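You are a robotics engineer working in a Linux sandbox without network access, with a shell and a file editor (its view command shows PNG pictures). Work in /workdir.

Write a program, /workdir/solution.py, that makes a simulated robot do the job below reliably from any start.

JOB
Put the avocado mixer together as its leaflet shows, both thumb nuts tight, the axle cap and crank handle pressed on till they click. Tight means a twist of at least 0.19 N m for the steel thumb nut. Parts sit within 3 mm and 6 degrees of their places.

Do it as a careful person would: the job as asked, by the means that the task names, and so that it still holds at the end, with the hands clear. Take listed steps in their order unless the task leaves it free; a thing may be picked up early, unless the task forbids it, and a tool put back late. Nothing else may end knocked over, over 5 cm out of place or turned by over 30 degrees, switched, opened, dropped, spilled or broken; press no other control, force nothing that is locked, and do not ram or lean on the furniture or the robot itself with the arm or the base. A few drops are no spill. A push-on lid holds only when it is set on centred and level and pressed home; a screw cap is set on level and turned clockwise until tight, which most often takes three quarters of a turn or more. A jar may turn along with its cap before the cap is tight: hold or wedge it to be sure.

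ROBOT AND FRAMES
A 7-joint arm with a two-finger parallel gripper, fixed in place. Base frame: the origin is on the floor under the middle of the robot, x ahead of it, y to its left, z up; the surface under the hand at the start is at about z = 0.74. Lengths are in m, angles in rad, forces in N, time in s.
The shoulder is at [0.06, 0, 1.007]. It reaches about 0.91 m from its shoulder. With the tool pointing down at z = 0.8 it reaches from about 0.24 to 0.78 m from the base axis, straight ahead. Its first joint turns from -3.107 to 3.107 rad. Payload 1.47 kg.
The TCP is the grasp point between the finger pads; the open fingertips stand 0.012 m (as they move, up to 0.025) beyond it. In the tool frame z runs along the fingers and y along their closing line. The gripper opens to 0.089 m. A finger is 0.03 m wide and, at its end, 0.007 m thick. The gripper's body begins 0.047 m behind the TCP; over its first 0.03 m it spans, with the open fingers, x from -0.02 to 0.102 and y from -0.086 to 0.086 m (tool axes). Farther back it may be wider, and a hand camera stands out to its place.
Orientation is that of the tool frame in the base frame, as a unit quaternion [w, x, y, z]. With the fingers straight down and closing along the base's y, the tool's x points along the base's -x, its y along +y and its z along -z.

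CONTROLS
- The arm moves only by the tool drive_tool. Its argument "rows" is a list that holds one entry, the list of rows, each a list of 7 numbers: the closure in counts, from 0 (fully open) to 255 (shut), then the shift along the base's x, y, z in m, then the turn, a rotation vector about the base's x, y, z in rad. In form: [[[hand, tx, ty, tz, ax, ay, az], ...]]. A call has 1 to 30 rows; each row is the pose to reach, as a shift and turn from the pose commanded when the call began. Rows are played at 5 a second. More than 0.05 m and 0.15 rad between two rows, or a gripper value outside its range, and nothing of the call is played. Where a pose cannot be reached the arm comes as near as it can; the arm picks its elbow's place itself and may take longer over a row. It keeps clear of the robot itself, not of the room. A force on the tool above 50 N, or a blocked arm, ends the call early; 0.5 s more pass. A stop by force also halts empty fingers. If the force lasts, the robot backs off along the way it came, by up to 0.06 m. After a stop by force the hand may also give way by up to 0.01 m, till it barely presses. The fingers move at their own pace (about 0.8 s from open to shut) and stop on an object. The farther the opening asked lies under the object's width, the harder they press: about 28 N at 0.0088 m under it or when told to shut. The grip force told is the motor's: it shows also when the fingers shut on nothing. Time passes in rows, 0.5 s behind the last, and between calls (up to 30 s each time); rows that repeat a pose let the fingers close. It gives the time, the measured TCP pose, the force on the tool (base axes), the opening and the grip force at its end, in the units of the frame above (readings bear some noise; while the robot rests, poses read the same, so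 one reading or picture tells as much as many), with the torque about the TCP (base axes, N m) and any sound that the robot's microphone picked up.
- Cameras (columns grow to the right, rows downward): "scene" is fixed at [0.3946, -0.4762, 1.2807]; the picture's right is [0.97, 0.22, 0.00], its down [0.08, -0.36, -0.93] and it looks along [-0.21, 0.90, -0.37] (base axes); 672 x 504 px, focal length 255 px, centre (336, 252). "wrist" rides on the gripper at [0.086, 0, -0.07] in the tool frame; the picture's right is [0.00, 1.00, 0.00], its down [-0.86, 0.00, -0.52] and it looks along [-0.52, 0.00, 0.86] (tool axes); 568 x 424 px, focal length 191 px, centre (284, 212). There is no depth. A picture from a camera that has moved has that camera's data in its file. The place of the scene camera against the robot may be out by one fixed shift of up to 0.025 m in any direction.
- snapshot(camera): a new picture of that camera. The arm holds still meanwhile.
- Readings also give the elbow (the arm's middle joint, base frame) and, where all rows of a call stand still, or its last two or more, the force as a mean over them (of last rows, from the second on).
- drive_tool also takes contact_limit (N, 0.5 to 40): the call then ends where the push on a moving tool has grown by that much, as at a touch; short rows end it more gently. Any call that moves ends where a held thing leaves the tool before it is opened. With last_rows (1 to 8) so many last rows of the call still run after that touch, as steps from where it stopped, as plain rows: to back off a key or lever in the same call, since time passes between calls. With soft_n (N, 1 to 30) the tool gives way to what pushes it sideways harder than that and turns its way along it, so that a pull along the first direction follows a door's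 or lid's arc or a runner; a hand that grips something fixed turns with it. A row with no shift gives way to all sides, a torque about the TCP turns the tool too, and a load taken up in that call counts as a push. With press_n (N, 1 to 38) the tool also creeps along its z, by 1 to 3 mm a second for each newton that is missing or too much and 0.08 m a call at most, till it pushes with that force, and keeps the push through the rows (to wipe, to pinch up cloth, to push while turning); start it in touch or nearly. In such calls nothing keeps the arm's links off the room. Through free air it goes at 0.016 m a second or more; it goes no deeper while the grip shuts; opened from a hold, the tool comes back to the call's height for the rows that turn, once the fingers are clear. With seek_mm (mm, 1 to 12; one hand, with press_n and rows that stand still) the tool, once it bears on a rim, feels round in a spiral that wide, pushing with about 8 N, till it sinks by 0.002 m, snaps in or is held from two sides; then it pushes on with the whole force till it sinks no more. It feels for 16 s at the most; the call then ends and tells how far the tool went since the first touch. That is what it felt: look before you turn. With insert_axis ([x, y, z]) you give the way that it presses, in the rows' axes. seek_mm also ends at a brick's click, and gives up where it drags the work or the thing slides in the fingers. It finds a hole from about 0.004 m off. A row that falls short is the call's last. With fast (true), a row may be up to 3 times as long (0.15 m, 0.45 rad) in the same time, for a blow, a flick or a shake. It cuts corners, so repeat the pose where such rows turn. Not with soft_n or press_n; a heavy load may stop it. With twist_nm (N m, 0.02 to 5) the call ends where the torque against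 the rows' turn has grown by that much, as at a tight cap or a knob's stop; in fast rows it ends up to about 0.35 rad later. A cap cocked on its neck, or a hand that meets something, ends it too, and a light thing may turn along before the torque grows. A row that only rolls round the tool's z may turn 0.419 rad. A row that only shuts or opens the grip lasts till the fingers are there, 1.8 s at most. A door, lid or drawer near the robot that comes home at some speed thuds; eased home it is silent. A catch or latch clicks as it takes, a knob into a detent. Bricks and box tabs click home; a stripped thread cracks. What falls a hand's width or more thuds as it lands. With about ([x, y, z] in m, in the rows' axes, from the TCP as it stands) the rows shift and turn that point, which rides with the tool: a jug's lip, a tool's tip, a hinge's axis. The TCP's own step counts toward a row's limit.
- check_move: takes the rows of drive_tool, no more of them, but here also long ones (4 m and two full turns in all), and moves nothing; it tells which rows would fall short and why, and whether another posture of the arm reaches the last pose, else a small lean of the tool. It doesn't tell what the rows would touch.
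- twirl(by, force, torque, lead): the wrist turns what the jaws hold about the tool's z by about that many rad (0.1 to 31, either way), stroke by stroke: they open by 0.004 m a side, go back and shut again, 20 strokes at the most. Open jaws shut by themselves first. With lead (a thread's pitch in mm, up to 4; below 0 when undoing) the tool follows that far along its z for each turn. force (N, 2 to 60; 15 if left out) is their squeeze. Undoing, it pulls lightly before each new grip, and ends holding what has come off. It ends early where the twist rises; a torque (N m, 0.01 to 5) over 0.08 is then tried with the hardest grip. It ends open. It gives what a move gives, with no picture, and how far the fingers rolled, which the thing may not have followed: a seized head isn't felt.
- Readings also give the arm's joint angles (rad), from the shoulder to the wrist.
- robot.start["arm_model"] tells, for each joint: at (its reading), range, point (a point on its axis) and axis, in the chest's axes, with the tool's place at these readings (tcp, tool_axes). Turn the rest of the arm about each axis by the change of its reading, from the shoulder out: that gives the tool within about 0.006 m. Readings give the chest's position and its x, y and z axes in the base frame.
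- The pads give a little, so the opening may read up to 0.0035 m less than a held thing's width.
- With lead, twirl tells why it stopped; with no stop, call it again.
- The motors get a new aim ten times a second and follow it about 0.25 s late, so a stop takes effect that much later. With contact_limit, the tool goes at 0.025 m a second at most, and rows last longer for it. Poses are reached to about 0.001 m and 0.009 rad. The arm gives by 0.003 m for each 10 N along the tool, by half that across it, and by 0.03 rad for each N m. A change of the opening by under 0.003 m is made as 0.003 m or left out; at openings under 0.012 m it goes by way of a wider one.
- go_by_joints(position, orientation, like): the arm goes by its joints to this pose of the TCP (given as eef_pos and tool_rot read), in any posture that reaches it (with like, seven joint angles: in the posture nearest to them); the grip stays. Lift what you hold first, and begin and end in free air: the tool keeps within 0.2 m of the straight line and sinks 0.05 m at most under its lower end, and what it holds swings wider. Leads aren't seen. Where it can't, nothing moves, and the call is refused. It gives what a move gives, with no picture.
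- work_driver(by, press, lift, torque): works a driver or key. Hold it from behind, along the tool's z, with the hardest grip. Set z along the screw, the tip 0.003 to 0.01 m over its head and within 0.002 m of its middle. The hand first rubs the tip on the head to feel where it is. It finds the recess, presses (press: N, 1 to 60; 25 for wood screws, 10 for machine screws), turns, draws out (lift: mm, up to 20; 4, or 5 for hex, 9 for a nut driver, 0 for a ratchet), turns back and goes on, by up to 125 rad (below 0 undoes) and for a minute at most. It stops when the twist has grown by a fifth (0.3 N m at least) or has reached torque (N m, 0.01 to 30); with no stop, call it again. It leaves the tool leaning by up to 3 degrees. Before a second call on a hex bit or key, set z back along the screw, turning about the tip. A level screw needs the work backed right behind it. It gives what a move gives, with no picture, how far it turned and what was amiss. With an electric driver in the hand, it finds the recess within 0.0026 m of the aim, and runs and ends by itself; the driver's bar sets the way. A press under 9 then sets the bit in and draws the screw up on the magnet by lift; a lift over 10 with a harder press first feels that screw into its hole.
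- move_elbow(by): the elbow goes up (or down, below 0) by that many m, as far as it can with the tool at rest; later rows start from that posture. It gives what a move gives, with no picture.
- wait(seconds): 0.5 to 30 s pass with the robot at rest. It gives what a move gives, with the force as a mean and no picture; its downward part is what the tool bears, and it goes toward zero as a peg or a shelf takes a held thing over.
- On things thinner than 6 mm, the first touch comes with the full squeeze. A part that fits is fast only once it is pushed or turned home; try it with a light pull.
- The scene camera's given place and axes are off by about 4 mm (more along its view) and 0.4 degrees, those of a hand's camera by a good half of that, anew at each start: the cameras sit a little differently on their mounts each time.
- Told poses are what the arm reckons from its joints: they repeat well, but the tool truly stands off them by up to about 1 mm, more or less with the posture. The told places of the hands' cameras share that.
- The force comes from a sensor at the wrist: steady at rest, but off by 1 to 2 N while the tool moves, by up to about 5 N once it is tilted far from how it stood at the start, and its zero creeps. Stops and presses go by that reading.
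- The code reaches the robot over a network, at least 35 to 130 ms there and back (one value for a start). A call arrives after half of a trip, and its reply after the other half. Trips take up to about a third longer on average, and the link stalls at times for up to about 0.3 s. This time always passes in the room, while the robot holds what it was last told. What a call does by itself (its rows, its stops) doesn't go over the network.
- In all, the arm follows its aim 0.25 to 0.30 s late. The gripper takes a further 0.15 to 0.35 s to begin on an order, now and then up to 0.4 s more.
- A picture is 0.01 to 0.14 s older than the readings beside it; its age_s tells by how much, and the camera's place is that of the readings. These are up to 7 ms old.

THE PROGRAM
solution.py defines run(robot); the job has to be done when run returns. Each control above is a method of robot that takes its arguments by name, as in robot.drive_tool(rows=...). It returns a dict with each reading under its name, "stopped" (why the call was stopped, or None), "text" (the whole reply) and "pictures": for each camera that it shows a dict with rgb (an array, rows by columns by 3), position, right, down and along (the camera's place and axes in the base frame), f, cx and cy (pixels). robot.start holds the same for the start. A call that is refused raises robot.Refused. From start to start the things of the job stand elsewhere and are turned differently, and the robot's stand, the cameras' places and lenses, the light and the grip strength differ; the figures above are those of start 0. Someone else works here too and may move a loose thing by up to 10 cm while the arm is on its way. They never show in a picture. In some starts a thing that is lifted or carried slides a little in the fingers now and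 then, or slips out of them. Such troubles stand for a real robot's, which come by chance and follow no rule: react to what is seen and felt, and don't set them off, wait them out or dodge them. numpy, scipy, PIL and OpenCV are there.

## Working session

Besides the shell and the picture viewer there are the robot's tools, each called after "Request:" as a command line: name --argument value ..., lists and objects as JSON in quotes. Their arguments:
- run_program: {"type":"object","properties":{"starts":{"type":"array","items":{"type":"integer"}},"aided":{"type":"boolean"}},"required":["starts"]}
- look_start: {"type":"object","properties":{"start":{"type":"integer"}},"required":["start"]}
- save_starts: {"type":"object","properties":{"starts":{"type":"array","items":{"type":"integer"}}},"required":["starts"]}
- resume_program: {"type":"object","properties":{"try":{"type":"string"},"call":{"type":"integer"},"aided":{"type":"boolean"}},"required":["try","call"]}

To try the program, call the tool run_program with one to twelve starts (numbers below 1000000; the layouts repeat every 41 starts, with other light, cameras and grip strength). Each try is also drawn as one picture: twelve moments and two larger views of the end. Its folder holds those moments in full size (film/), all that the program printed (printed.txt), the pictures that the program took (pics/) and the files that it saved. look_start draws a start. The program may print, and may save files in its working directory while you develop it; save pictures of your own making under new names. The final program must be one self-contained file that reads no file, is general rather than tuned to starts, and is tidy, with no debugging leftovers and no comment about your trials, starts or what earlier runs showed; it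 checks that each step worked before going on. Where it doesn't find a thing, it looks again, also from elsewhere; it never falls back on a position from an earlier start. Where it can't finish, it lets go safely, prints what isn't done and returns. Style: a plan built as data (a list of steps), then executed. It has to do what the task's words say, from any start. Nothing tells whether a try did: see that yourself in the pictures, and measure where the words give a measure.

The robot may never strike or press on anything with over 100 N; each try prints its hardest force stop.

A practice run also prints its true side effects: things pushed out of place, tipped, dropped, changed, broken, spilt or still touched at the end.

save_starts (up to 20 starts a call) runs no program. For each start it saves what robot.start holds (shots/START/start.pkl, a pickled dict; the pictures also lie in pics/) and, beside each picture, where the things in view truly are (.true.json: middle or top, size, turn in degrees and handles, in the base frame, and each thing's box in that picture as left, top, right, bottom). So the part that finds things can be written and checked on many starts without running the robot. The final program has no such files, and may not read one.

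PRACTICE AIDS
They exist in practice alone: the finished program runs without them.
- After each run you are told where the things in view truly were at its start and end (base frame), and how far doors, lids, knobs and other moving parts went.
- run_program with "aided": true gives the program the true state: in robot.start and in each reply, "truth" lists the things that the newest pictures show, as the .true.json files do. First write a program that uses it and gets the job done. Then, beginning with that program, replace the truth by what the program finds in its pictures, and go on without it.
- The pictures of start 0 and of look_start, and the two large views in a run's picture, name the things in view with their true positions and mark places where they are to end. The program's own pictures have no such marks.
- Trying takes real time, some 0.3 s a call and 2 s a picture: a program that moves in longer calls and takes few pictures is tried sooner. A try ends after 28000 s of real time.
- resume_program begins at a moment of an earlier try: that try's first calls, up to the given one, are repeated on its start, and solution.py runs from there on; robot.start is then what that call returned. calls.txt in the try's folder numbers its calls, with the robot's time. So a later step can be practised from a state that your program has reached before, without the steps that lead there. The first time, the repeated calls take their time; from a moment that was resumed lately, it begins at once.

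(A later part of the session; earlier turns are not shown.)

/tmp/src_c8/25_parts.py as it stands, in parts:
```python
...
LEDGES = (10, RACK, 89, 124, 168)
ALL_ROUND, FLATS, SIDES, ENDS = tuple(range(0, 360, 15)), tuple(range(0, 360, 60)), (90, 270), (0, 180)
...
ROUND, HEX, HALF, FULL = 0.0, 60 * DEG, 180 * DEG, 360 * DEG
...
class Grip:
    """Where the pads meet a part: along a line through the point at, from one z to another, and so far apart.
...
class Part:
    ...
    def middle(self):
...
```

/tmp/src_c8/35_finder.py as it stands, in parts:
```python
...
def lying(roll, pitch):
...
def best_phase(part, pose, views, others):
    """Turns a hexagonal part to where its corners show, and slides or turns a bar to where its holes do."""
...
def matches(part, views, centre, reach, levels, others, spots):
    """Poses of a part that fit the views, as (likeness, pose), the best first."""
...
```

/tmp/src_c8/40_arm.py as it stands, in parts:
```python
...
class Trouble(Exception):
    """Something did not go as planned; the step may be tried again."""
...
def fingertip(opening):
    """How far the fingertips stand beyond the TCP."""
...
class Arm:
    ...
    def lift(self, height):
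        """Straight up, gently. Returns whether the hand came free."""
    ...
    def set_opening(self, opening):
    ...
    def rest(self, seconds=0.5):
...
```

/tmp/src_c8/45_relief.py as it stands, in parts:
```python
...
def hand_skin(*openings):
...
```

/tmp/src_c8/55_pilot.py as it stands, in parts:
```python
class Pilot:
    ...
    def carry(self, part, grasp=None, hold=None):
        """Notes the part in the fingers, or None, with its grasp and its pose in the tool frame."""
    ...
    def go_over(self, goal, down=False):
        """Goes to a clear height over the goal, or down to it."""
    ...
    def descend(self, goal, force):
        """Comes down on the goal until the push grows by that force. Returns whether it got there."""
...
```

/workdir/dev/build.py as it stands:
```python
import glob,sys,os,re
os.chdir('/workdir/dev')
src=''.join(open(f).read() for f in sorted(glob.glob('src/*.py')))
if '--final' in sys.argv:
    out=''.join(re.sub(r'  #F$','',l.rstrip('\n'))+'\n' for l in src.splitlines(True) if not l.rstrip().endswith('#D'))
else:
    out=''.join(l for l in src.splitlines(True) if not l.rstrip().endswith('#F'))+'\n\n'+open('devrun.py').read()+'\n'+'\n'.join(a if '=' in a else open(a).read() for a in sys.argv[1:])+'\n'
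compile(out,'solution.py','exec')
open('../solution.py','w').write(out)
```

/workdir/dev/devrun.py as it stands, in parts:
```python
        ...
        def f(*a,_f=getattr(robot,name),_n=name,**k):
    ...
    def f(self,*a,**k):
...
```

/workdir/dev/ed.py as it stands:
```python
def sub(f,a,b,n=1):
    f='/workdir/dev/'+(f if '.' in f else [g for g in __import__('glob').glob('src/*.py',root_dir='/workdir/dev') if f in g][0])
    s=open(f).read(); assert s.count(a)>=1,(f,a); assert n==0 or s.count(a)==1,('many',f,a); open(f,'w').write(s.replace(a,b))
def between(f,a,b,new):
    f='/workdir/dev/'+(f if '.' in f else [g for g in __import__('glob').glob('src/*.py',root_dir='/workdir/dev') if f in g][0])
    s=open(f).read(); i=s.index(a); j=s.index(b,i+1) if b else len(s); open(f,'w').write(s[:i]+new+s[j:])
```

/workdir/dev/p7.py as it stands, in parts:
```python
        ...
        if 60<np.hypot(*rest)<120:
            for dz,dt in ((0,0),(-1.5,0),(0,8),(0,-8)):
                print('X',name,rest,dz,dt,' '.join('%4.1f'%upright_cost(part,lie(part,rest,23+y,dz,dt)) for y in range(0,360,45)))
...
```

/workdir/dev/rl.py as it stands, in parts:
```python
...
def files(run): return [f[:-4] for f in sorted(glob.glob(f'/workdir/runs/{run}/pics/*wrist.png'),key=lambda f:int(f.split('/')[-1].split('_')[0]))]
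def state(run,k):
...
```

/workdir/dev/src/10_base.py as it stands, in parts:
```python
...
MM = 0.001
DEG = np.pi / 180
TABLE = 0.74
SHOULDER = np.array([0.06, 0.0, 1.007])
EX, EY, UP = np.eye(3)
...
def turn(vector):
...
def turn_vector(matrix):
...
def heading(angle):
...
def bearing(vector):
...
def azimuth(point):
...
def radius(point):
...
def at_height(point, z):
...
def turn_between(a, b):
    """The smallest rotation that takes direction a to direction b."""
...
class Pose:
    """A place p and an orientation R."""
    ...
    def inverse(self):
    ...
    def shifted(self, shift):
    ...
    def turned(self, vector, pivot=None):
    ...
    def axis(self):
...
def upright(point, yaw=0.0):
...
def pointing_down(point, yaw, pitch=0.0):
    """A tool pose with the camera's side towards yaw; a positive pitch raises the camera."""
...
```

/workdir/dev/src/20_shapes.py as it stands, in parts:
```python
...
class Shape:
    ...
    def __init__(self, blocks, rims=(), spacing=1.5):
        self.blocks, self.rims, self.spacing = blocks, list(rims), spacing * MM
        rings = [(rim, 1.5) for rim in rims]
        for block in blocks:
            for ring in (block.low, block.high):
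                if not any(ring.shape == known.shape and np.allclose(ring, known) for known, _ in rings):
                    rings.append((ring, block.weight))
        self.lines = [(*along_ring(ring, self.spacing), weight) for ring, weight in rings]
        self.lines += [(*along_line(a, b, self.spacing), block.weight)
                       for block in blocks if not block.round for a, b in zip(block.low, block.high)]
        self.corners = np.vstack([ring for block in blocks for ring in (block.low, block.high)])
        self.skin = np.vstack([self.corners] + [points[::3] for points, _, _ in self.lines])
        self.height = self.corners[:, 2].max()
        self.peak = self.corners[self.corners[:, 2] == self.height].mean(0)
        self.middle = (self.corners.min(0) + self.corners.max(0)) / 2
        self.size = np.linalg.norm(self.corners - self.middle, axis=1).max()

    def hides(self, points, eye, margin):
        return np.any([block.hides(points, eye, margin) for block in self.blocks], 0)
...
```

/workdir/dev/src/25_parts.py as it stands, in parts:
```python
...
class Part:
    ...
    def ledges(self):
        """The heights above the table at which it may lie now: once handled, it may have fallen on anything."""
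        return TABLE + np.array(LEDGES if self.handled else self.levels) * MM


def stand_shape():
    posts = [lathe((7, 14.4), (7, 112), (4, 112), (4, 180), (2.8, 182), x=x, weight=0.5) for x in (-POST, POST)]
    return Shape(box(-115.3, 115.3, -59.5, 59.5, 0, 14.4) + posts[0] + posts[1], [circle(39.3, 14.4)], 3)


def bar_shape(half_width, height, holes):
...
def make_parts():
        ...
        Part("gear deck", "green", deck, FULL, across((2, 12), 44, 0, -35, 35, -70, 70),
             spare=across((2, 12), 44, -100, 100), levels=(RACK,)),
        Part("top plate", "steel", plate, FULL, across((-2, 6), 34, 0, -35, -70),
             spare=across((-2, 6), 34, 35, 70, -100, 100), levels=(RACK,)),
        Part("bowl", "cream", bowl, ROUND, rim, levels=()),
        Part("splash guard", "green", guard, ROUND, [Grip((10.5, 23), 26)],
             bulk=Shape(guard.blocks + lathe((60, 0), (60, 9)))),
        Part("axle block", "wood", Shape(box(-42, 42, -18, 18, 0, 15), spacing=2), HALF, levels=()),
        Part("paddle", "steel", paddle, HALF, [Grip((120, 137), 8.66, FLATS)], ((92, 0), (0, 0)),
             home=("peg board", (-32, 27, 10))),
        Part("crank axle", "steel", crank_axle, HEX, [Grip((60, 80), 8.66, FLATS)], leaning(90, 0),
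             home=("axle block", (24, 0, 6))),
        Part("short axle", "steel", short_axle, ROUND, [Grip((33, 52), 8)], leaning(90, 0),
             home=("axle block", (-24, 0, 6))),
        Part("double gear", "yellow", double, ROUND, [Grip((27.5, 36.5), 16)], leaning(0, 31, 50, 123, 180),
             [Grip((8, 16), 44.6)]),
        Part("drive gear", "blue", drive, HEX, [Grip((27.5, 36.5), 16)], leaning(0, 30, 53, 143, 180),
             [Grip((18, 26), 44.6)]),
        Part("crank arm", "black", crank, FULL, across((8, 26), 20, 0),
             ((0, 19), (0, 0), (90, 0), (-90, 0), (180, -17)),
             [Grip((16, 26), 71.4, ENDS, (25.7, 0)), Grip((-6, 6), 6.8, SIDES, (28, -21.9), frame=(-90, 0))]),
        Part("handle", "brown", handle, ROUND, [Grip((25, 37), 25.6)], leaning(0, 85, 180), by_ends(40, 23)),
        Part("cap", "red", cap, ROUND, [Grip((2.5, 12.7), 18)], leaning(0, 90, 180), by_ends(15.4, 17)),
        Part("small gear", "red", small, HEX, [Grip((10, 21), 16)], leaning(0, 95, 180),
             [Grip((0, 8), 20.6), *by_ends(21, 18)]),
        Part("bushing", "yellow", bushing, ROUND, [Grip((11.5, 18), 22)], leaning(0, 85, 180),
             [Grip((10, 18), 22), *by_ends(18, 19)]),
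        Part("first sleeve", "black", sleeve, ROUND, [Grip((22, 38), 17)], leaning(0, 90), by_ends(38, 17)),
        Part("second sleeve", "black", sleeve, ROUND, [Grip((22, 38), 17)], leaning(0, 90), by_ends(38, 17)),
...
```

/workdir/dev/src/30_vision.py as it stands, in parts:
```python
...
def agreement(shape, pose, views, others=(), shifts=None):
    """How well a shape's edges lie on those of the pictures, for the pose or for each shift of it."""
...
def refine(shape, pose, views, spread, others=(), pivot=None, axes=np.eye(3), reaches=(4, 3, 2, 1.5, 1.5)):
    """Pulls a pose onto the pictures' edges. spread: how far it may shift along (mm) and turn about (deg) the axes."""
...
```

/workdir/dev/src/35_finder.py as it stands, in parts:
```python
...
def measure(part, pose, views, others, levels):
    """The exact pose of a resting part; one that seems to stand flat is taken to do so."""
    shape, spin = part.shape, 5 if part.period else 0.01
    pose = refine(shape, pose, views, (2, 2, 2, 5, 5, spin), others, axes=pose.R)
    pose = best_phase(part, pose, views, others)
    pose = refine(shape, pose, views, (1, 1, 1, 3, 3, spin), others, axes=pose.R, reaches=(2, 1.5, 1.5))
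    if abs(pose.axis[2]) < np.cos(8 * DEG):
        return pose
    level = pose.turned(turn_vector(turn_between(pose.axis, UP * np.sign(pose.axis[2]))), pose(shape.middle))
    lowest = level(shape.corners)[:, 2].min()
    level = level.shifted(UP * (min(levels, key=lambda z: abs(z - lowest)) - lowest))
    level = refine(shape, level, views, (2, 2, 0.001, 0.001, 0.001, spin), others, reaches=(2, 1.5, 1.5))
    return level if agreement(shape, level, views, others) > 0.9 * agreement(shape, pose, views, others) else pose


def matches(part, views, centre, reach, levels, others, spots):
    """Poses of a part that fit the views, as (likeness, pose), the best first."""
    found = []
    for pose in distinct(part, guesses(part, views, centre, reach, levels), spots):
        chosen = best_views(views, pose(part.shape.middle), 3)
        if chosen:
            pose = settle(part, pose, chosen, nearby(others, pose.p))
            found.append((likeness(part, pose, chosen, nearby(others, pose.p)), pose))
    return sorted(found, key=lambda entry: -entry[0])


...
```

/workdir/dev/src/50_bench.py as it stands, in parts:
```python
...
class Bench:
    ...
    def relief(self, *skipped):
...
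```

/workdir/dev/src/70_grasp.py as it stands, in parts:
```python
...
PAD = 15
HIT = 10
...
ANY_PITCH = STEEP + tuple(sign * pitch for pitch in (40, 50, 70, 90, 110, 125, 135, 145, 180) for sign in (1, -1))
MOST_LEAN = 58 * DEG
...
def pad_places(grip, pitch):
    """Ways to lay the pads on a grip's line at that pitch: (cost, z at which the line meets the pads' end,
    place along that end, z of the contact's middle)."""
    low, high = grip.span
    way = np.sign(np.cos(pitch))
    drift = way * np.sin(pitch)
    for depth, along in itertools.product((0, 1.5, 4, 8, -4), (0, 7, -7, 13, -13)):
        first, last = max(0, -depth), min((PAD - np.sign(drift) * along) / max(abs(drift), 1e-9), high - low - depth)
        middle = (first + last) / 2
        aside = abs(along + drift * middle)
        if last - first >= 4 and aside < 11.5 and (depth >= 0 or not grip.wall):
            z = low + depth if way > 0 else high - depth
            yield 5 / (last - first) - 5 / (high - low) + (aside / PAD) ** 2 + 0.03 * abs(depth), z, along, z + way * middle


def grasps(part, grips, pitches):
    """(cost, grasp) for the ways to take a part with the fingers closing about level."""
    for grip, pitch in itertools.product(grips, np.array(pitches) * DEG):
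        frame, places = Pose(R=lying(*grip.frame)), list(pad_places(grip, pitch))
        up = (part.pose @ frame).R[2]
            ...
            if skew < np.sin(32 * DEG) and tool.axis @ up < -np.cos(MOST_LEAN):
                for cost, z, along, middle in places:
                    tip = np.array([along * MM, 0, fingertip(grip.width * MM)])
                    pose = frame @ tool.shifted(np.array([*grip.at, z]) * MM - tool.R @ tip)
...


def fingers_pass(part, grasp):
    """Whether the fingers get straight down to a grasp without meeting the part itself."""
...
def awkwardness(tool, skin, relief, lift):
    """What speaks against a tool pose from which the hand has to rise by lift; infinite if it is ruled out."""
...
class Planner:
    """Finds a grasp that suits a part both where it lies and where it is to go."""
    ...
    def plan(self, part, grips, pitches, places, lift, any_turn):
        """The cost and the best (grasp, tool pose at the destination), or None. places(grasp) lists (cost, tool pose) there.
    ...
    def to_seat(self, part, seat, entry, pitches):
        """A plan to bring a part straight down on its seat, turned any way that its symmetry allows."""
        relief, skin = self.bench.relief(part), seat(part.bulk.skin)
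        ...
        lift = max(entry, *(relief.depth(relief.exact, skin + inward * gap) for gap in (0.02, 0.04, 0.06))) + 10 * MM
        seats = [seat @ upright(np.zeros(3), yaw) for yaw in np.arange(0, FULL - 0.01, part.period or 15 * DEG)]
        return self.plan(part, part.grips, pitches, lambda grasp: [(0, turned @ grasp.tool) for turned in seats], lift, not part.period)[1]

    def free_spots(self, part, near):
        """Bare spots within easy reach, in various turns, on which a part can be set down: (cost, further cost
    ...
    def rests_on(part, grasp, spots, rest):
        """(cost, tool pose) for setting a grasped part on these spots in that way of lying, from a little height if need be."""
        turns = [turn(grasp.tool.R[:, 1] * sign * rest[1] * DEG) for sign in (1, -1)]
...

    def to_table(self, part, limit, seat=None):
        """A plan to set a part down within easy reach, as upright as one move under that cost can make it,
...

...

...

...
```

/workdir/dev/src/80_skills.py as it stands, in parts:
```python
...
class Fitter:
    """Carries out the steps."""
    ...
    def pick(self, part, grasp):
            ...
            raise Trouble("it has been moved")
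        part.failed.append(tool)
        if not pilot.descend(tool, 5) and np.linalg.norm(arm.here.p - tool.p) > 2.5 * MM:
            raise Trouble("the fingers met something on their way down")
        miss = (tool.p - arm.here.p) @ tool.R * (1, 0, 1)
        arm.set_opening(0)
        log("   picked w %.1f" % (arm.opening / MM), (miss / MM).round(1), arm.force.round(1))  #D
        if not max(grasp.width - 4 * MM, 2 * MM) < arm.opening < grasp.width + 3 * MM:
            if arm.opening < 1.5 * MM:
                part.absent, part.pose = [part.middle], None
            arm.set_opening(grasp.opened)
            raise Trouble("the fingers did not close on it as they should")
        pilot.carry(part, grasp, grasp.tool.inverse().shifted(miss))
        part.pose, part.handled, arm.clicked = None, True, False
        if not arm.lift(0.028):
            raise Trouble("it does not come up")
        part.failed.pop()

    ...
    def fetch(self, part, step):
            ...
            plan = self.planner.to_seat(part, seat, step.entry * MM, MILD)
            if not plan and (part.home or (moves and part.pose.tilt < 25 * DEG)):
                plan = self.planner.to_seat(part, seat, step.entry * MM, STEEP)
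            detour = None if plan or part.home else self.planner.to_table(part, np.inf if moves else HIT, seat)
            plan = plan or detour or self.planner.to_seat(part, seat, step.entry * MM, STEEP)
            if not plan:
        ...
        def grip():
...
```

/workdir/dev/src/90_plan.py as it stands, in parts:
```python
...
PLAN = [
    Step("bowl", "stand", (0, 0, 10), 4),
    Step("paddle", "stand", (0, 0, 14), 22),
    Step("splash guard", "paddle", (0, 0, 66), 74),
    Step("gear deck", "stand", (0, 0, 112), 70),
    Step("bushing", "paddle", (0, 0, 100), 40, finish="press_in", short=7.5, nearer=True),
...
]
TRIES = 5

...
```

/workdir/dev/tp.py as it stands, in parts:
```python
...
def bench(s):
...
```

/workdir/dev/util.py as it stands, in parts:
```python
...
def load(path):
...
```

```bash
cd /workdir/dev; cat > e_tmp.py <<'E'
from ed import *
between('grasp','''        """(cost, tool pose) for setting a grasped part on these spots in that way''','''    def to_table(''','''        """(cost, tool pose) for setting a grasped part on these spots in that way of lying. If need be it is let go
        from a little height, or so little aslant that it rights itself."""
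        turns = [turn(grasp.tool.R[:, 1] * sign * rest[1] * DEG) for sign in (1, -1)]
        if part.period > HEX or any(grasp.grip.frame):
            turns = [lying(*rest)]
        pose = Pose(R=min(turns, key=lambda rotation: rotation[2] @ grasp.tool.axis))
        standing = pose.tilt < 25 * DEG
        ways, places = [(0, pose.turned(UP * (0 if standing else -bearing(pose.axis))))], []
        if standing and part.period <= HEX:
            lean = turn_vector(turn_between(pose.R @ grasp.tool.axis, -UP))
            ways.append((2, pose.turned(lean * min(1, part.shape.tipping / 2 / (np.linalg.norm(lean) + 1e-9)))))
        for doubt, pose in ways:
            tool = pose.shifted(-at_height(pose(part.shape.middle), pose(part.shape.corners)[:, 2].min())) @ grasp.tool
            drop = max(0, 1.5 * MM - tool(hand_skin(grasp.width, grasp.opened))[:, 2].min())
            if drop < (7 if standing else 13) * MM and tool.axis[2] < -np.cos(MOST_LEAN) and abs(tool.R[2, 1]) < 0.35:
                places += [(cost + doubt + 0.5 * drop / MM + (0 if standing else again), spot @ tool.shifted(UP * drop))
                           for cost, again, spot in spots]
        return places

''')
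sub('shapes','''        self.size = np.linalg.norm(self.corners - self.middle, axis=1).max()
''','''        self.size = np.linalg.norm(self.corners - self.middle, axis=1).max()
        self.tipping = np.arctan2(np.hypot(*blocks[0].low[:, :2].T).min(), self.middle[2])
''')
sub('skills','(part.home or (moves and part.pose.tilt < 25 * DEG))','(part.home or moves > (0 if part.pose.tilt < 25 * DEG else 2))')
E
python e_tmp.py; rm e_tmp.py; sed -i 's/for dz,dt in ((0,0),(-1.5,0),(0,8),(0,-8))/for dz,dt in ((0,0),(-1.5,6))/' p7.py; (python p7.py cap "first nut" bushing | grep '^X' > /tmp/o1 &  python p7.py "small gear" "first sleeve" handle "short axle" | grep '^X' > /tmp/o2; wait); cat /tmp/o1 /tmp/o2
```

```text
X cap (0, 90) 0 0  5.4  5.5  5.6  6.6  inf  6.6  5.6  5.5
X cap (0, 90) -1.5 6  7.0  8.1  6.7  8.2  inf  8.3  6.6  7.1
X first nut (0, 90) 0 0  5.3  5.4  5.4  5.6  9.8  5.6  5.4  5.4
X first nut (0, 90) -1.5 6  5.4  6.4  5.5  5.7  inf  5.7  5.5  5.4
X bushing (0, 85) 0 0  3.8  5.2  4.0  5.3  7.8  5.3  4.0  3.9
X bushing (0, 85) -1.5 6  5.3  5.4  5.5  6.5  inf  6.5  5.4  5.4
X small gear (0, 95) 0 0  6.2  6.7  6.3  7.4  inf  7.4  5.6  6.3
X small gear (0, 95) -1.5 6  8.7  9.8  7.7  9.9  inf  9.9  6.7  7.8
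X first sleeve (0, 90) 0 0  4.2  5.3  4.4  6.7  inf  6.7  4.4  4.3
X first sleeve (0, 90) -1.5 6  4.4  7.2  6.3  7.4  inf  7.4  4.5  4.5
X handle (0, 85) 0 0  3.5  4.9  3.6  4.6  9.5  4.6  3.6  3.5
X handle (0, 85) -1.5 6  3.7  5.9  3.8  6.5  inf  6.5  3.8  3.7
X short axle (0, 90) 0 0  inf  inf  inf  inf  inf  inf  inf  inf
X short axle (0, 90) -1.5 6  inf  inf  inf  inf  inf  inf  inf  inf
```

```bash
cd /workdir/dev; cat > p8.py <<'E'
from rl import *
log=lambda *a:None
import tf; tf.log=log
def lie(part,rest,yaw,at):
    p=Pose(R=turn(UP*yaw)@lying(*rest))
    return p.shifted(at_height(at,TABLE)-at_height(p(part.shape.middle),p(part.shape.corners)[:,2].min()))
class Done(Exception): pass
def fetch(B,k,pose):
    step=PLAN[k]; part=B.parts[step.part]; part.pose=pose; part.handled=True
    F=Fitter.__new__(Fitter); F.bench=B; F.planner=Planner(B); st={'n':0}
    class E:
        def locate(s,p): pass
        def survey(s,a): raise Done
    F.eye=E()
    def pick(p,g): st['g']=g; st['n']+=1
    def put(tool):
        q=tool@st['g'].tool.inverse()
        if part.period<=HEX and q.tilt<part.shape.tipping*.6: q=q.turned(turn_vector(turn_between(q.axis,UP)))
        part.pose=q.shifted(UP*(TABLE-q(part.shape.corners)[:,2].min()))
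    F.pick,F.put_down=pick,put
    try: F.fetch(part,step); return str(st['n'])
    except (Done,Trouble): return '-'
run=sys.argv[1]
for k in map(int,sys.argv[2:]):
    B,c,s=state(run,k); part=B.parts[PLAN[k].part]
    spots=Planner(B).free_spots(part,B.stand.pose.p); at=spots[0][2].p
    for rest in part.rests:
        n=1 if part.period<=HEX and rest[1] in (0,180) else 8
        print('X',k,part.name,rest,'r %.2f'%radius(at),' '.join(fetch(B,k,lie(part,rest,azimuth(at)+y*45*DEG,at)) for y in range(n)),flush=True)
E
(python p8.py 031_start25 1 5 6 4 7 8 9 | grep '^X' > /tmp/o1 &  python p8.py 031_start25 10 13 15 16 17 3 12| grep '^X' > /tmp/o2; wait); cat /tmp/o1 /tmp/o2
```

```text
X 1 paddle (92, 0) r 0.53 - - - - - - - -
X 1 paddle (0, 0) r 0.53 1 1 1 1 1 1 1 1
X 5 short axle (0, 90) r 0.53 - - - - - - - -
X 5 short axle (0, 0) r 0.53 1
X 6 crank axle (0, 90) r 0.53 - - - - - - - -
X 6 crank axle (0, 0) r 0.53 1
X 4 bushing (0, 0) r 0.54 1
X 4 bushing (0, 85) r 0.54 2 2 2 2 2 2 2 2
X 4 bushing (0, 180) r 0.54 4
X 7 small gear (0, 0) r 0.53 1
X 7 small gear (0, 95) r 0.53 2 2 2 2 3 3 3 3
X 7 small gear (0, 180) r 0.53 3
X 8 double gear (0, 0) r 0.55 1
X 8 double gear (0, 31) r 0.55 1 1 1 1 1 1 1 1
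X 8 double gear (0, 50) r 0.55 1 1 1 1 2 1 1 1
X 8 double gear (0, 123) r 0.55 2 2 2 2 3 2 2 2
X 8 double gear (0, 180) r 0.55 3
X 9 drive gear (0, 0) r 0.55 1
X 9 drive gear (0, 30) r 0.55 1 1 1 1 1 1 1 1
X 9 drive gear (0, 53) r 0.55 2 1 1 1 2 2 2 1
X 9 drive gear (0, 143) r 0.55 2 2 2 2 3 2 2 2
X 9 drive gear (0, 180) r 0.55 3
X 10 first sleeve (0, 0) r 0.53 1
X 10 first sleeve (0, 90) r 0.53 2 2 2 2 3 3 3 3
X 13 first nut (0, 0) r 0.55 1
X 13 first nut (0, 90) r 0.55 2 2 2 2 2 2 3 2
X 13 first nut (0, 180) r 0.55 3
X 15 crank arm (0, 19) r 0.57 1 1 1 1 1 1 1 1
X 15 crank arm (0, 0) r 0.57 1 1 1 1 1 1 1 1
X 15 crank arm (90, 0) r 0.57 3 2 3 2 2 2 3 3
X 15 crank arm (-90, 0) r 0.57 2 2 3 3 3 2 3 2
X 15 crank arm (180, -17) r 0.57 - - - - - - - -
X 16 handle (0, 0) r 0.54 1
X 16 handle (0, 85) r 0.54 2 2 2 2 2 2 2 2
X 16 handle (0, 180) r 0.54 3
X 17 cap (0, 0) r 0.53 1
X 17 cap (0, 90) r 0.53 2 2 2 2 3 3 3 3
X 17 cap (0, 180) r 0.53 3
X 3 gear deck (0, 0) r 0.60 1 1 1 1 1 1 1 1
X 12 top plate (0, 0) r 0.60 1 1 1 1 1 1 1 1
```

```bash
cd /workdir/dev; python build.py
cd ../runs; ls -d 02[2-9]_* 03*_* | wc -l; cat 02[2-9]_*/printed.txt 03*_*/printed.txt | grep "slipped" | sed 's/ c[0-9]*\].*//' | sort | uniq -c | sort -rn; grep -l "axle c[0-9]*\].*slipped\|paddle c[0-9]*\].*slipped\|crank arm c[0-9]*\].*slipped" */printed.txt
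```

```text
58
      8 [first nut
      5 [top plate
      4 [second nut
      3 [splash guard
      3 [double gear
      2 [handle
      2 [gear deck
      1 [paddle
      1 [drive gear
      1 [crank axle
      1 [crank arm
      1 [cap
      1 [None
019_start2/printed.txt
022_start1/printed.txt
024_start1/printed.txt
024_start10/printed.txt
```

```bash
cd /workdir/dev; cat > e_tmp.py <<'E'
from ed import *
sub('grasp','(0, 7, -7, 13, -13)):','(0, 7, -7, 11, -11, 13, -13)):')
sub('grasp','''        if last - first >= 4 and aside < 11.5 and (depth >= 0 or not grip.wall):
            z = low + depth if way > 0 else high - depth
            yield 5 / (last - first) - 5 / (high - low) + (aside / PAD) ** 2 + 0.03 * abs(depth), z, along, z + way * middle
''','''        by_corner = aside > 11.5 or abs(along) == 11
        if last - first >= 4 and aside < 13.2 and (depth >= 0 or not grip.wall):
            z = low + depth if way > 0 else high - depth
            cost = 5 / (last - first) - 5 / (high - low) + (aside / PAD) ** 2 + 0.03 * abs(depth) + 3 * by_corner
            yield cost, z, along, z + way * middle
'''.replace(' or abs(along) == 11',''))
sub('parts','[Grip((120, 137), 8.66, FLATS)]','[Grip((120, 137), 8.66, FLATS), Grip((85, 105), 9.6, doubt=4)]')
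sub('parts','[Grip((60, 80), 8.66, FLATS)]','[Grip((60, 80), 8.66, FLATS), Grip((55, 75), 9.5, doubt=4)]')
sub('parts','''[Grip((16, 26), 71.4, ENDS, (25.7, 0)), Grip((-6, 6), 6.8, SIDES, (28, -21.9), frame=(-90, 0))]),''',
'''[Grip((16, 26), 71.4, ENDS, (25.7, 0)), Grip((-6, 6), 6.8, SIDES, (28, -21.9), frame=(-90, 0)),
              Grip((0, 14), 20, ENDS, doubt=4)]),''')
sub('skills','''            detour = None if plan or part.home else self.planner.to_table(part, np.inf if moves else HIT, seat)
''','''            held = part.home and not part.handled
            detour = None if plan or held else self.planner.to_table(part, np.inf if moves else HIT, seat)
''')
between('finder','''    """The exact pose of a resting part; one that seems''','''def matches(''','''    """The exact pose of a resting part; one that seems to stand or lie flat is taken to do so."""
    shape, spin = part.shape, 5 if part.period else 0.01
    pose = refine(shape, pose, views, (2, 2, 2, 5, 5, spin), others, axes=pose.R)
    pose = best_phase(part, pose, views, others)
    pose = refine(shape, pose, views, (1, 1, 1, 3, 3, spin), others, axes=pose.R, reaches=(2, 1.5, 1.5))
    sideways = [np.hypot(*rest) for rest in part.rests if abs(np.hypot(*rest) - 90) < 3 and part.period < FULL]
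    off = min((tilt * DEG - pose.tilt for tilt in (0, 180, *sideways)), key=abs)
    if abs(off) > 8 * DEG:
        return pose
    level = pose.turned(off * heading(bearing(pose.axis) + 90 * DEG), pose(shape.middle))
    lowest = level(shape.corners)[:, 2].min()
    level = level.shifted(UP * (min(levels, key=lambda z: abs(z - lowest)) - lowest))
    spin = spin if abs(level.axis[2]) > 0.5 else 5
    level = refine(shape, level, views, (2, 2, 0.001, 0.001, 0.001, spin), others, reaches=(2, 1.5, 1.5))
    return level if agreement(shape, level, views, others) > 0.9 * agreement(shape, pose, views, others) else pose


''')
E
python e_tmp.py; rm e_tmp.py; sed -n 104,112p src/10_base.py; (timeout 550 python p8.py 031_start25 1 5 | grep '^X' > /tmp/o1 &  timeout 550 python p8.py 031_start25 6 15 | grep '^X' > /tmp/o2; wait); cat /tmp/o1 /tmp/o2
```

```text
    @property
    def yaw(self):
        return bearing(self.R[:, 0])

    @property
    def tilt(self):
        return float(np.arccos(np.clip(self.R[2, 2], -1, 1)))

X 1 paddle (92, 0) r 0.53 3 2 3 2 2 3 3 3
X 1 paddle (0, 0) r 0.53 1 1 1 1 1 1 1 1
X 5 short axle (0, 90) r 0.53 1 1 1 2 2 2 2 2
X 5 short axle (0, 0) r 0.53 1
X 6 crank axle (0, 90) r 0.53 1 1 1 2 2 2 2 2
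X 6 crank axle (0, 0) r 0.53 1
X 15 crank arm (0, 19) r 0.57 1 1 1 1 1 1 1 1
X 15 crank arm (0, 0) r 0.57 1 1 1 1 1 1 1 1
X 15 crank arm (90, 0) r 0.57 3 2 3 2 2 2 3 3
X 15 crank arm (-90, 0) r 0.57 2 2 3 3 3 2 3 2
X 15 crank arm (180, -17) r 0.57 - - - - - - - -
```

```bash
cd /workdir/dev; cat > e_tmp.py <<'E'
from ed import *
sub('grasp','''        seats = [seat @ upright(np.zeros(3), yaw) for yaw in np.arange(0, FULL - 0.01, part.period or 15 * DEG)]
        return self.plan(part, part.grips, pitches, lambda grasp: [(0, turned @ grasp.tool) for turned in seats], lift, not part.period)[1]
''','''        period = 0 if part.home and part.pose.tilt > 25 * DEG else part.period
        seats = [seat @ upright(np.zeros(3), yaw) for yaw in np.arange(0, FULL - 0.01, period or 15 * DEG)]
        return self.plan(part, part.grips, pitches, lambda grasp: [(0, turned @ grasp.tool) for turned in seats], lift, not period)[1]
''')
sub('grasp','''turned any way that its symmetry allows."""''','''turned any way that its symmetry allows; a fallen shaft, any way at all."""''')
E
python e_tmp.py; rm e_tmp.py; timeout 300 python p8.py 031_start25 1 | grep '^X'; cat > p9.py <<'E'
from rl import *
B,c,s=state('031_start25',15); part=B.parts['crank arm']; P=Planner(B)
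at=P.free_spots(part,B.stand.pose.p)[0][2].p
p=Pose(R=turn(UP*.5)@lying(180,-17)); part.pose=p.shifted(at_height(at,TABLE)-at_height(p(part.shape.middle),p(part.shape.corners)[:,2].min()))
print('X hub top',part.pose(np.array([0,0,.026]))[2]-TABLE,'pin',part.pose(np.array([.052,0,.042]))[2]-TABLE)
spots=P.free_spots(part,part.middle); relief=B.relief(part)
import collections; C=collections.Counter()
for cost,g in grasps(part,part.spare,ANY_PITCH):
    t=part.pose@g.tool
    r=any(P.rests_on(part,g,spots,rest) for rest in ((90,0),(-90,0)))
    C[g.grip.width,r,r and awkwardness(t,hand_skin(g.width,g.opened),relief,.035)<99,r and fingers_pass(part,g)]+=1
print('X',dict(C))
E
python p9.py | grep '^X'
```

```text
X 1 paddle (92, 0) r 0.53 2 1 2 1 1 2 2 2
X 1 paddle (0, 0) r 0.53 1 1 1 1 1 1 1 1
X hub top 0.002923717047227381 pin 0.002826169597401118
X {(71.4, True, False, np.False_): 180, (71.4, True, False, np.True_): 18, (71.4, False, False, False): 190, (20, True, False, np.False_): 133, (20, True, False, np.True_): 101, (20, True, True, np.True_): 23, (20, True, True, np.False_): 3, (20, False, False, False): 228}
```

```bash
cd /workdir/dev; sed -e 's/^log=lambda.*//; s/^import tf; tf.log=log//; s/for rest in part.rests:/for rest in part.rests[-1:]:/; s/else 8$/else 1/' p8.py > p9.py; python p9.py 031_start25 15 | cut -c1-100 | head -24
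```

```text
   plan crank arm 7 inf
   plan crank arm 31 inf
   plan crank arm 31 inf
   plan crank arm 31 inf
   plan crank arm 31 13.4 pitch 135 20 [0. 0. 3.] roll 81 116
   plan crank arm 31 3.5 pitch 145 20 [ 0.   0.  16.2] roll 0 95
   plan crank arm 7 inf
   plan crank arm 31 inf
   plan crank arm 31 inf
   plan crank arm 31 inf
   plan crank arm 31 inf
   plan crank arm 31 3.6 pitch -145 20 [ 0.   0.  16.2] roll -85 -85
   plan crank arm 7 inf
   plan crank arm 31 inf
   plan crank arm 31 inf
   plan crank arm 31 inf
   plan crank arm 31 inf
   plan crank arm 31 3.6 pitch -145 20 [ 0.   0.  16.2] roll -85 -85
   plan crank arm 7 inf
   plan crank arm 13 inf
   plan crank arm 31 inf
   plan crank arm 31 inf
   plan crank arm 31 inf
   plan crank arm 31 inf
```

```bash
cd /workdir/dev; sed -i 's/Grip((0, 14), 20, ENDS, doubt=4)/Grip((0, 14), 20, ENDS)/' src/25_parts.py; sed -e 's/for rest in part.rests:/for rest in part.rests[-1:]:/' p8.py > p9.py; timeout 500 python p9.py 031_start25 15 | grep '^X'; cat build.py | head -30; grep -n "== [156] " ../runs/031_start2[359]/log.txt | cut -c1-70
```

```text
X 15 crank arm (180, -17) r 0.57 3 - - - 3 - - 3
import glob,sys,os,re
os.chdir('/workdir/dev')
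src=''.join(open(f).read() for f in sorted(glob.glob('src/*.py')))
if '--final' in sys.argv:
    out=''.join(re.sub(r'  #F$','',l.rstrip('\n'))+'\n' for l in src.splitlines(True) if not l.rstrip().endswith('#D'))
else:
    out=''.join(l for l in src.splitlines(True) if not l.rstrip().endswith('#F'))+'\n\n'+open('devrun.py').read()+'\n'+'\n'.join(a if '=' in a else open(a).read() for a in sys.argv[1:])+'\n'
compile(out,'solution.py','exec')
open('../solution.py','w').write(out)
../runs/031_start23/log.txt:29:== 1 paddle call 72 t=151 cpu=37
../runs/031_start23/log.txt:102:== 5 short axle call 191 t=332 cpu=45
../runs/031_start23/log.txt:115:== 6 crank axle call 212 t=361 cpu=47
../runs/031_start25/log.txt:32:== 1 paddle call 80 t=166 cpu=36
../runs/031_start25/log.txt:104:== 5 short axle call 198 t=355 cpu=44
../runs/031_start25/log.txt:135:== 6 crank axle call 258 t=436 cpu=45
../runs/031_start29/log.txt:27:== 1 paddle call 60 t=118 cpu=33
../runs/031_start29/log.txt:89:== 5 short axle call 165 t=293 cpu=41
../runs/031_start29/log.txt:101:== 6 crank axle call 185 t=323 cpu=42
```

```bash
cd /workdir/dev; cat > drop.py <<'E'
_bring=Fitter.bring
def _drop(self,step):
    if step.part in DROP:
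        DROP.remove(step.part); arm,pilot=self.arm,self.pilot; part=pilot.part
        spot=self.planner.free_spots(part,SHOULDER+.5*heading(azimuth(self.bench.stand.pose.p)-.3))[0][2].p
        tool=pointing_down(spot+UP*(part.shape.height+.02),azimuth(spot)+DROP_ROLL*DEG,25*DEG)
        pilot.go_over(tool,down=True); arm.held_width=0; arm.set_opening(.04); arm.rest()
        raise Trouble('dev drop')
    return _bring(self,step)
Fitter.bring=_drop
E
python build.py STOP=8 'DROP=["paddle","short axle","crank axle"]' DROP_ROLL=60 drop.py
```

```text
(no output)
```

Request:
resume_program --try "031_start29" --call 60 --aided true

```text
start 29: the program ran to its end; ended at 631 s after 269 calls; force stops 0; side effects: none; picture: runs/033_start29/film.png
truly, at the start (base frame, m): mixer stand middle [0.573, -0.127, 0.831], turned -96.0 degrees; mixer bowl middle [0.687, 0.09, 0.778], turned -23.0 degrees; splash guard middle [0.561, -0.332, 0.751], turned -93.0 degrees; mashing paddle middle [0.418, 0.157, 0.82], turned -90.0 degrees; gear deck middle [0.43, -0.145, 0.761], turned 100.0 degrees; top plate middle [0.373, -0.12, 0.758], turned -80.0 degrees; short axle middle [0.415, -0.319, 0.772], turned -98.0 degrees; crank axle middle [0.408, -0.367, 0.791], turned -98.0 degrees; brass bushing middle [0.537, -0.433, 0.749], turned -3.0 degrees; small gear middle [0.285, -0.048, 0.75], turned -78.0 degrees; double gear middle [0.285, 0.131, 0.758], turned -166.0 degrees; drive gear middle [0.408, 0.044, 0.768], turned -70.0 degrees; spacer sleeve middle [0.584, -0.444, 0.759], turned -164.0 degrees; spacer sleeve middle [0.482, -0.448, 0.759], turned -108.0 degrees; crank arm middle [0.554, 0.07, 0.755], turned -45.0 degrees; steel thumb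 nut middle [0.36, -0.474, 0.747], turned -82.0 degrees
truly, at the end (base frame, m): mixer stand middle [0.573, -0.127, 0.831], turned -96.0 degrees; mixer bowl middle [0.573, -0.127, 0.788], turned -103.0 degrees; splash guard middle [0.573, -0.127, 0.831], turned -84.0 degrees; mashing paddle middle [0.573, -0.127, 0.824], turned -50.0 degrees; gear deck middle [0.573, -0.127, 0.858], turned -95.0 degrees; top plate middle [0.373, -0.12, 0.758], turned -80.0 degrees; short axle middle [0.483, -0.302, 0.744], turned -63.0 degrees; crank axle middle [0.408, -0.367, 0.791], turned -98.0 degrees; brass bushing middle [0.573, -0.127, 0.863], turned 6.0 degrees; small gear middle [0.285, -0.048, 0.75], turned -78.0 degrees; double gear middle [0.285, 0.131, 0.758], turned -166.0 degrees; drive gear middle [0.408, 0.044, 0.768], turned -70.0 degrees; spacer sleeve middle [0.584, -0.444, 0.759], turned -164.0 degrees; spacer sleeve middle [0.482, -0.448, 0.759], turned -108.0 degrees; crank arm middle [0.554, 0.07, 0.755], turned -45.0 degrees; steel thumb nut middle [0.36, -0.474, 0.747], turned -82.0 degrees
[paddle c72]   TROUBLE dev drop
[paddle c86]   TROUBLE the fingers did not close on it as they should
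[short axle c280]   TROUBLE dev drop
[short axle c294]   TROUBLE the fingers did not close on it as they should
[short axle c310]   TROUBLE the fingers met something on their way down
[short axle c318]   TROUBLE the fingers met something on their way down
[short axle c326]   TROUBLE the fingers met something on their way down
t=631 calls=329 cpu=87 mem=288M
Stopped at the short axle: the fingers met something on their way down. Not fitted: short axle, crank axle, small gear, double gear, drive gear, first sleeve, second sleeve, top plate, first nut, second nut, crank arm, handle, cap.
```

```bash
cd /workdir/runs/033_start29; sed -n '/dev drop/,/== 2/p' log.txt | grep -v "search\|stand jump\|stayed\|plan .* inf" | cut -c1-150 | head -60
```

```text
  TROUBLE dev drop
   located c81 p28 [0.629 0.104 0.748] r 0.58 fit 0.61 ERR [3.5 1.7 1.2] tilt 92/90 dyaw -0.8
   plan paddle 31 5.6 pitch -90 8.66 [  0.    0.  128.5] roll 69 -80
   there? 0.67 of 0.67, fit 0.61 [0.  0.8 0. ]
     >> 85 stopped in row 1: the held thing left the tool; the commanded pose is now the measured one
   picked w 0.0 [-0.5  0.  -0.2] [0.  0.2 0.7]
  TROUBLE the fingers did not close on it as they should
   not at paddle [0.642 0.134 0.81 ] 1
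   not at paddle [0.613 0.082 0.81 ] 2
     >> 101 out of reach, approached as far as the arm can row 1
   not at paddle [ 0.361 -0.207  0.748] 3
     >> 111 out of reach, approached as far as the arm can row 1
     >> 114 out of reach, approached as far as the arm can row 1
     >> 117 out of reach, approached as far as the arm can row 1
   holder axle block ('0.078', [0.411, -0.339]) ('0.038', [0.411, -0.339]) ('0.018', [0.412, -0.331])
   located c130 p48 [0.627 0.109 0.748] r 0.58 fit 0.60 ERR [9.8 4.9 1.2] tilt 92/90 dyaw 0.1
   plan paddle 31 7.5 pitch 90 8.66 [  0.    0.  125.5] roll -124 102
   there? 0.62 of 0.62, fit 0.60 [0.8 0.8 0. ]
   picked w 9.1 [ 0.4  0.  -0.1] [ 0.3 -0.2 -0.4]
     >> 138 out of reach, approached as far as the arm can row 1
   located c145 p51 [0.642 0.145 0.748] r 0.60 fit 0.52 ERR [10.  -6.1  1.1] tilt 92/90 dyaw 0.3
   plan paddle 13 12.4 pitch -45 8.66 [  0.    0.  122.8] roll -82 51
   there? 0.57 of 0.57, fit 0.52 [ 0.8 -0.8  0. ]
   picked w 8.4 [-0.3  0.   0.1] [ 0.9  0.  -1. ]
   hold 0.49 0.46 [0. 0. 0.] [0. 0. 0.]
   in hand c152 p53 ERR [-0.6  2.   0.4] tilt 0/2 dyaw -0.5
   gap 22.8 [ 0.7 -0.1] [-0.2  0.3  1. ] 
   twist 0 [1.4 0. ] -8.9
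   gap 0.7 [ 1.9 -0.6] [-0.1 -0.5  1.2] 
   seated? 0.72 0.72 [-0.7  0.5  0.7] [-0.7  0.5  0.8] tilt 0.2
   seat c167 p55 ERR [-1.1  1.1  0. ] tilt 0/0 dyaw -0.2 stand ERR [-2.1  1.1  0. ] tilt 0/0 dyaw 0.6
== 2 splash guard call 167 t=339 cpu=53
  TROUBLE dev drop
   located c289 p86 [ 0.481 -0.301  0.744] r 0.52 fit 0.50 ERR [-1.8  1.4 -0. ] tilt 90/90
   plan short axle 31 5.5 pitch -90 8 [ 0.   0.  44.5] roll 65 68
   there? 0.58 of 0.58, fit 0.50 [ 0.  -0.8  0. ]
   picked w 0.0 [0.1 0.  0.2] [-0.  -0.5  0.3]
  TROUBLE the fingers did not close on it as they should
   not at short axle [ 0.47  -0.303  0.744] 1
   located c307 p93 [ 0.658 -0.299  0.744] r 0.67 fit 0.48 ERR [174.8   2.6  -0. ] tilt 90/90
   plan short axle 31 12.6 pitch 90 8 [ 0.   0.  42.5] roll -58 -81
   there? 0.48 of 0.48, fit 0.48 [ 0.  -1.6  0. ]
  TROUBLE the fingers met something on their way down
   located c315 p96 [ 0.668 -0.298  0.744] r 0.68 fit 0.47 ERR [184.9   4.3  -0. ] tilt 90/90
   plan short axle 31 13.1 pitch -90 8 [ 0.   0.  42.5] roll 120 99
   there? 0.46 of 0.46, fit 0.47 [ 0.8 -1.6  0. ]
  TROUBLE the fingers met something on their way down
   located c323 p99 [ 0.671 -0.297  0.744] r 0.68 fit 0.48 ERR [188.    4.9  -0. ] tilt 90/90
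   plan short axle 31 15.7 pitch 90 8 [ 0.   0.  42.5] roll -60 -81
   there? 0.47 of 0.48, fit 0.48 [ 0.8 -5.6  0. ]
  TROUBLE the fingers met something on their way down
```

```bash
cd /workdir/dev; cat > pv.py <<'E'
# pv.py RUN FIRSTPIC n n n : crops of the run's pictures (FIRSTPIC = p-number of the first snapshot in the folder)
from rl import *
run,first,*ks=sys.argv[1:]; fs=[f for f in files(run) if not f.split('/')[-1].startswith('000')]
ims=[cv2.imread(fs[int(k)-int(first)]+'.png')[20:330,104:464] for k in ks]
while len(ims)%3: ims.append(ims[0]*0)
cv2.imwrite('/tmp/a.png',np.vstack([np.hstack(ims[i:i+3]) for i in range(0,len(ims),3)]))
E
python -c "
import pickle;print(pickle.load(open('/workdir/runs/031_start29/state1.pkl','rb'))['pics'])"; ls ../runs/033_start29/pics | head -3; grep -A1 "dev drop" ../runs/033_start29/log.txt | tail -1;  grep "search short" ../runs/033_start29/log.txt | tr '\n' ' '; python pv.py 033_start29 22 85 86 87 90 92 93
```

```text
21
073_wrist.json
073_wrist.png
076_wrist.json
   search short axle 0.38
   search short axle 0.38    search short axle 0.20    search short axle 0.26    search short axle 0.27    search short axle 0.26 
```

View /tmp/a.png

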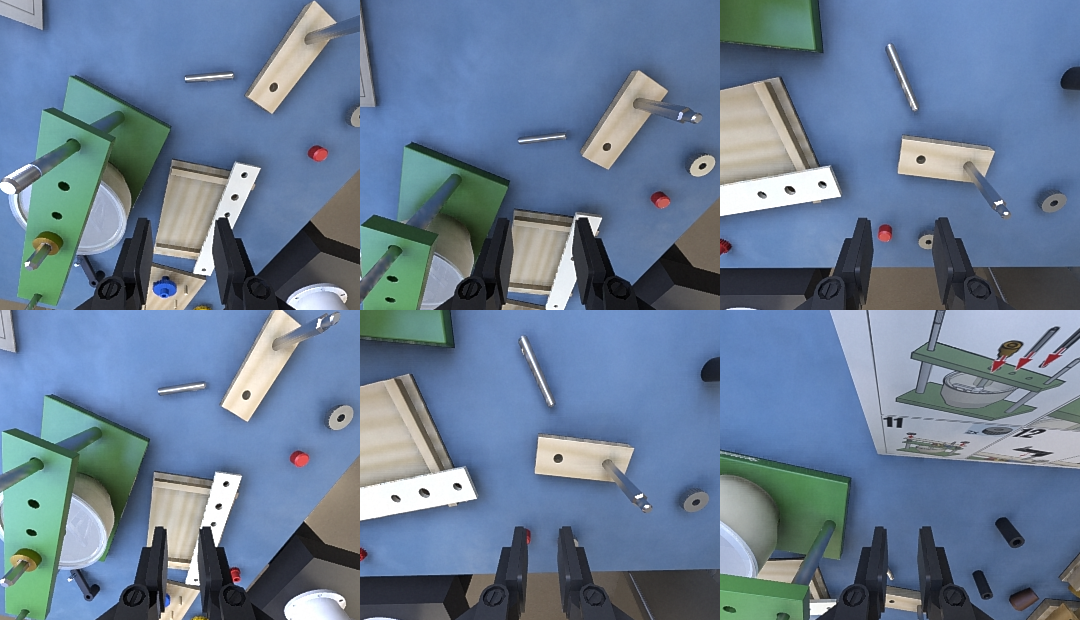

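```bash
cd /workdir/dev; cat > e_tmp.py <<'E'
from ed import *
sub('grasp','''    place along that end, z of the contact's middle)."""''','''    place along that end, z of the contact's middle, how much deeper the pads go for a sure hold)."""''')
sub('grasp','yield cost, z, along, z + way * middle','yield cost, z, along, z + way * middle, max(0, 2 - middle * abs(np.cos(pitch)))')
sub('grasp','''                for cost, z, along, middle in places:
                    tip = np.array([along * MM, 0, fingertip(grip.width * MM)])''','''                for cost, z, along, middle, deeper in places:
                    tip = np.array([along * MM, 0, fingertip(grip.width * MM) - deeper * MM])''')
between('skills','''        part.failed.append(tool)
''','''        pilot.carry(part, grasp,''','''        if not pilot.descend(tool, 5) and np.linalg.norm(arm.here.p - tool.p) > 2.5 * MM:
            raise part.missed(tool, "the fingers met something on their way down")
        miss = (tool.p - arm.here.p) @ tool.R * (1, 0, 1)
        arm.set_opening(0)
        log("   picked w %.1f" % (arm.opening / MM), (miss / MM).round(1), arm.force.round(1))  #D
        if not max(grasp.width - 4 * MM, 2 * MM) < arm.opening < grasp.width + 3 * MM:
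            arm.set_opening(grasp.opened)
            raise part.missed(tool, "the fingers did not close on it as they should")
''')
sub('skills','''        part.pose, part.handled, arm.clicked = None, True, False
        if not arm.lift(0.028):
''','''        part.pose, part.handled, arm.clicked = None, True, False
        part.failed.append(tool)
        if not arm.lift(0.028):
''')
sub('skills','raise part.missed(tool, "the fingers met something on their way down")','part.note_miss(tool)\n            raise Trouble("the fingers met something on their way down")')
sub('skills','raise part.missed(tool, "the fingers did not close on it as they should")','part.note_miss(tool)\n            raise Trouble("the fingers did not close on it as they should")')
sub('parts','''        return TABLE + np.array(LEDGES if self.handled else self.levels) * MM
''','''        return TABLE + np.array(LEDGES if self.handled else self.levels) * MM

    def note_miss(self, tool):
        """Notes a grasp that failed. After two at one spot, what shows there is taken for something else."""
        self.failed.append(tool)
        if sum(np.linalg.norm(failed.p - tool.p) < 0.06 for failed in self.failed) % 2 == 0:
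            self.absent, self.pose = [self.middle], None
''')
sub('plan','TRIES = 5','TRIES = 8')
E
python e_tmp.py; rm e_tmp.py; grep -n "absent" src/*.py | cut -c1-170;  (timeout 550 python p8.py 031_start25 1 17 13 | grep '^X' > /tmp/o1 &  timeout 550 python p8.py 031_start25 5 6 10 7 | grep '^X' > /tmp/o2; wait); cat /tmp/o1 /tmp/o2 | grep -v "(0, 0)"
```

```text
src/25_parts.py:40:    doubted: a spot at which a last look did not show it; absent: spots where it was looked for in vain.
src/25_parts.py:59:    absent: list = field(default_factory=list)
src/25_parts.py:82:            self.absent, self.pose = [self.middle], None
src/50_bench.py:71:        for spot in part.absent:
src/50_bench.py:114:        part.absent, part.last_seen = [], part.middle
src/50_bench.py:127:            if score > 0.05 and all(np.linalg.norm(flat(place.p - spot)) > 0.02 for guest, place in places for spot in guest.absent):
src/60_eye.py:162:                rival.pose, rival.absent = pose, []
src/60_eye.py:184:                part.absent, part.handled = [], part.handled or attempt == 8
src/60_eye.py:194:                part.absent += [spot] if attempt else []
X 1 paddle (92, 0) r 0.53 2 1 2 1 1 2 2 2
X 17 cap (0, 90) r 0.53 2 2 2 2 3 3 3 3
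X 17 cap (0, 180) r 0.53 3
X 13 first nut (0, 90) r 0.55 2 2 2 2 3 2 3 2
X 13 first nut (0, 180) r 0.55 3
X 5 short axle (0, 90) r 0.53 1 1 1 2 2 2 2 2
X 6 crank axle (0, 90) r 0.53 1 1 1 2 2 2 2 2
X 10 first sleeve (0, 90) r 0.53 2 2 2 2 3 3 3 3
X 7 small gear (0, 95) r 0.53 2 2 2 2 3 3 3 3
X 7 small gear (0, 180) r 0.53 3
```

```bash
cd /workdir/dev; python build.py STOP=10 'DROP=["short axle","crank axle"]' DROP_ROLL=60 drop.py; grep "== 5" ../runs/033_start29/log.txt
```

```text
== 5 short axle call 268 t=514 cpu=64
```

Request:
resume_program --try "033_start29" --call 268 --aided true

```text
start 29: the program ran to its end; ended at 702 s after 90 calls; force stops 0; side effects: none; picture: runs/034_start29/film.png
truly, at the start (base frame, m): mixer stand middle [0.573, -0.127, 0.831], turned -96.0 degrees; mixer bowl middle [0.687, 0.09, 0.778], turned -23.0 degrees; splash guard middle [0.561, -0.332, 0.751], turned -93.0 degrees; mashing paddle middle [0.418, 0.157, 0.82], turned -90.0 degrees; gear deck middle [0.43, -0.145, 0.761], turned 100.0 degrees; top plate middle [0.373, -0.12, 0.758], turned -80.0 degrees; short axle middle [0.415, -0.319, 0.772], turned -98.0 degrees; crank axle middle [0.408, -0.367, 0.791], turned -98.0 degrees; brass bushing middle [0.537, -0.433, 0.749], turned -3.0 degrees; small gear middle [0.285, -0.048, 0.75], turned -78.0 degrees; double gear middle [0.285, 0.131, 0.758], turned -166.0 degrees; drive gear middle [0.408, 0.044, 0.768], turned -70.0 degrees; spacer sleeve middle [0.584, -0.444, 0.759], turned -164.0 degrees; spacer sleeve middle [0.482, -0.448, 0.759], turned -108.0 degrees; crank arm middle [0.554, 0.07, 0.755], turned -45.0 degrees; steel thumb nut middle [0.36, -0.474, 0.747], turned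 -82.0 degrees
truly, at the end (base frame, m): mixer stand middle [0.573, -0.127, 0.831], turned -96.0 degrees; mixer bowl middle [0.573, -0.127, 0.788], turned -103.0 degrees; splash guard middle [0.573, -0.127, 0.831], turned -84.0 degrees; mashing paddle middle [0.573, -0.127, 0.824], turned -50.0 degrees; gear deck middle [0.573, -0.127, 0.858], turned -95.0 degrees; top plate middle [0.373, -0.12, 0.758], turned -80.0 degrees; short axle middle [0.483, -0.303, 0.744], turned -61.0 degrees; crank axle middle [0.408, -0.367, 0.791], turned -98.0 degrees; brass bushing middle [0.573, -0.127, 0.863], turned 6.0 degrees; small gear middle [0.285, -0.048, 0.75], turned -78.0 degrees; double gear middle [0.285, 0.131, 0.758], turned -166.0 degrees; drive gear middle [0.408, 0.044, 0.768], turned -70.0 degrees; spacer sleeve middle [0.584, -0.444, 0.759], turned -164.0 degrees; spacer sleeve middle [0.482, -0.448, 0.759], turned -108.0 degrees; crank arm middle [0.554, 0.07, 0.755], turned -45.0 degrees; steel thumb nut middle [0.36, -0.474, 0.747], turned -82.0 degrees
[short axle c280]   TROUBLE dev drop
[short axle c292]   TROUBLE the fingers met something on their way down
[short axle c301]   TROUBLE the fingers met something on their way down
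[short axle c313]   TROUBLE the fingers met something on their way down
[short axle c321]   TROUBLE the fingers met something on their way down
[short axle c335]   TROUBLE the fingers did not close on it as they should
[short axle c343]   TROUBLE the fingers met something on their way down
[short axle c355]   TROUBLE the fingers met something on their way down
t=702 calls=358 cpu=29 mem=236M
Stopped at the short axle: the fingers met something on their way down. Not fitted: short axle, crank axle, small gear, double gear, drive gear, first sleeve, second sleeve, top plate, first nut, second nut, crank arm, handle, cap.
```

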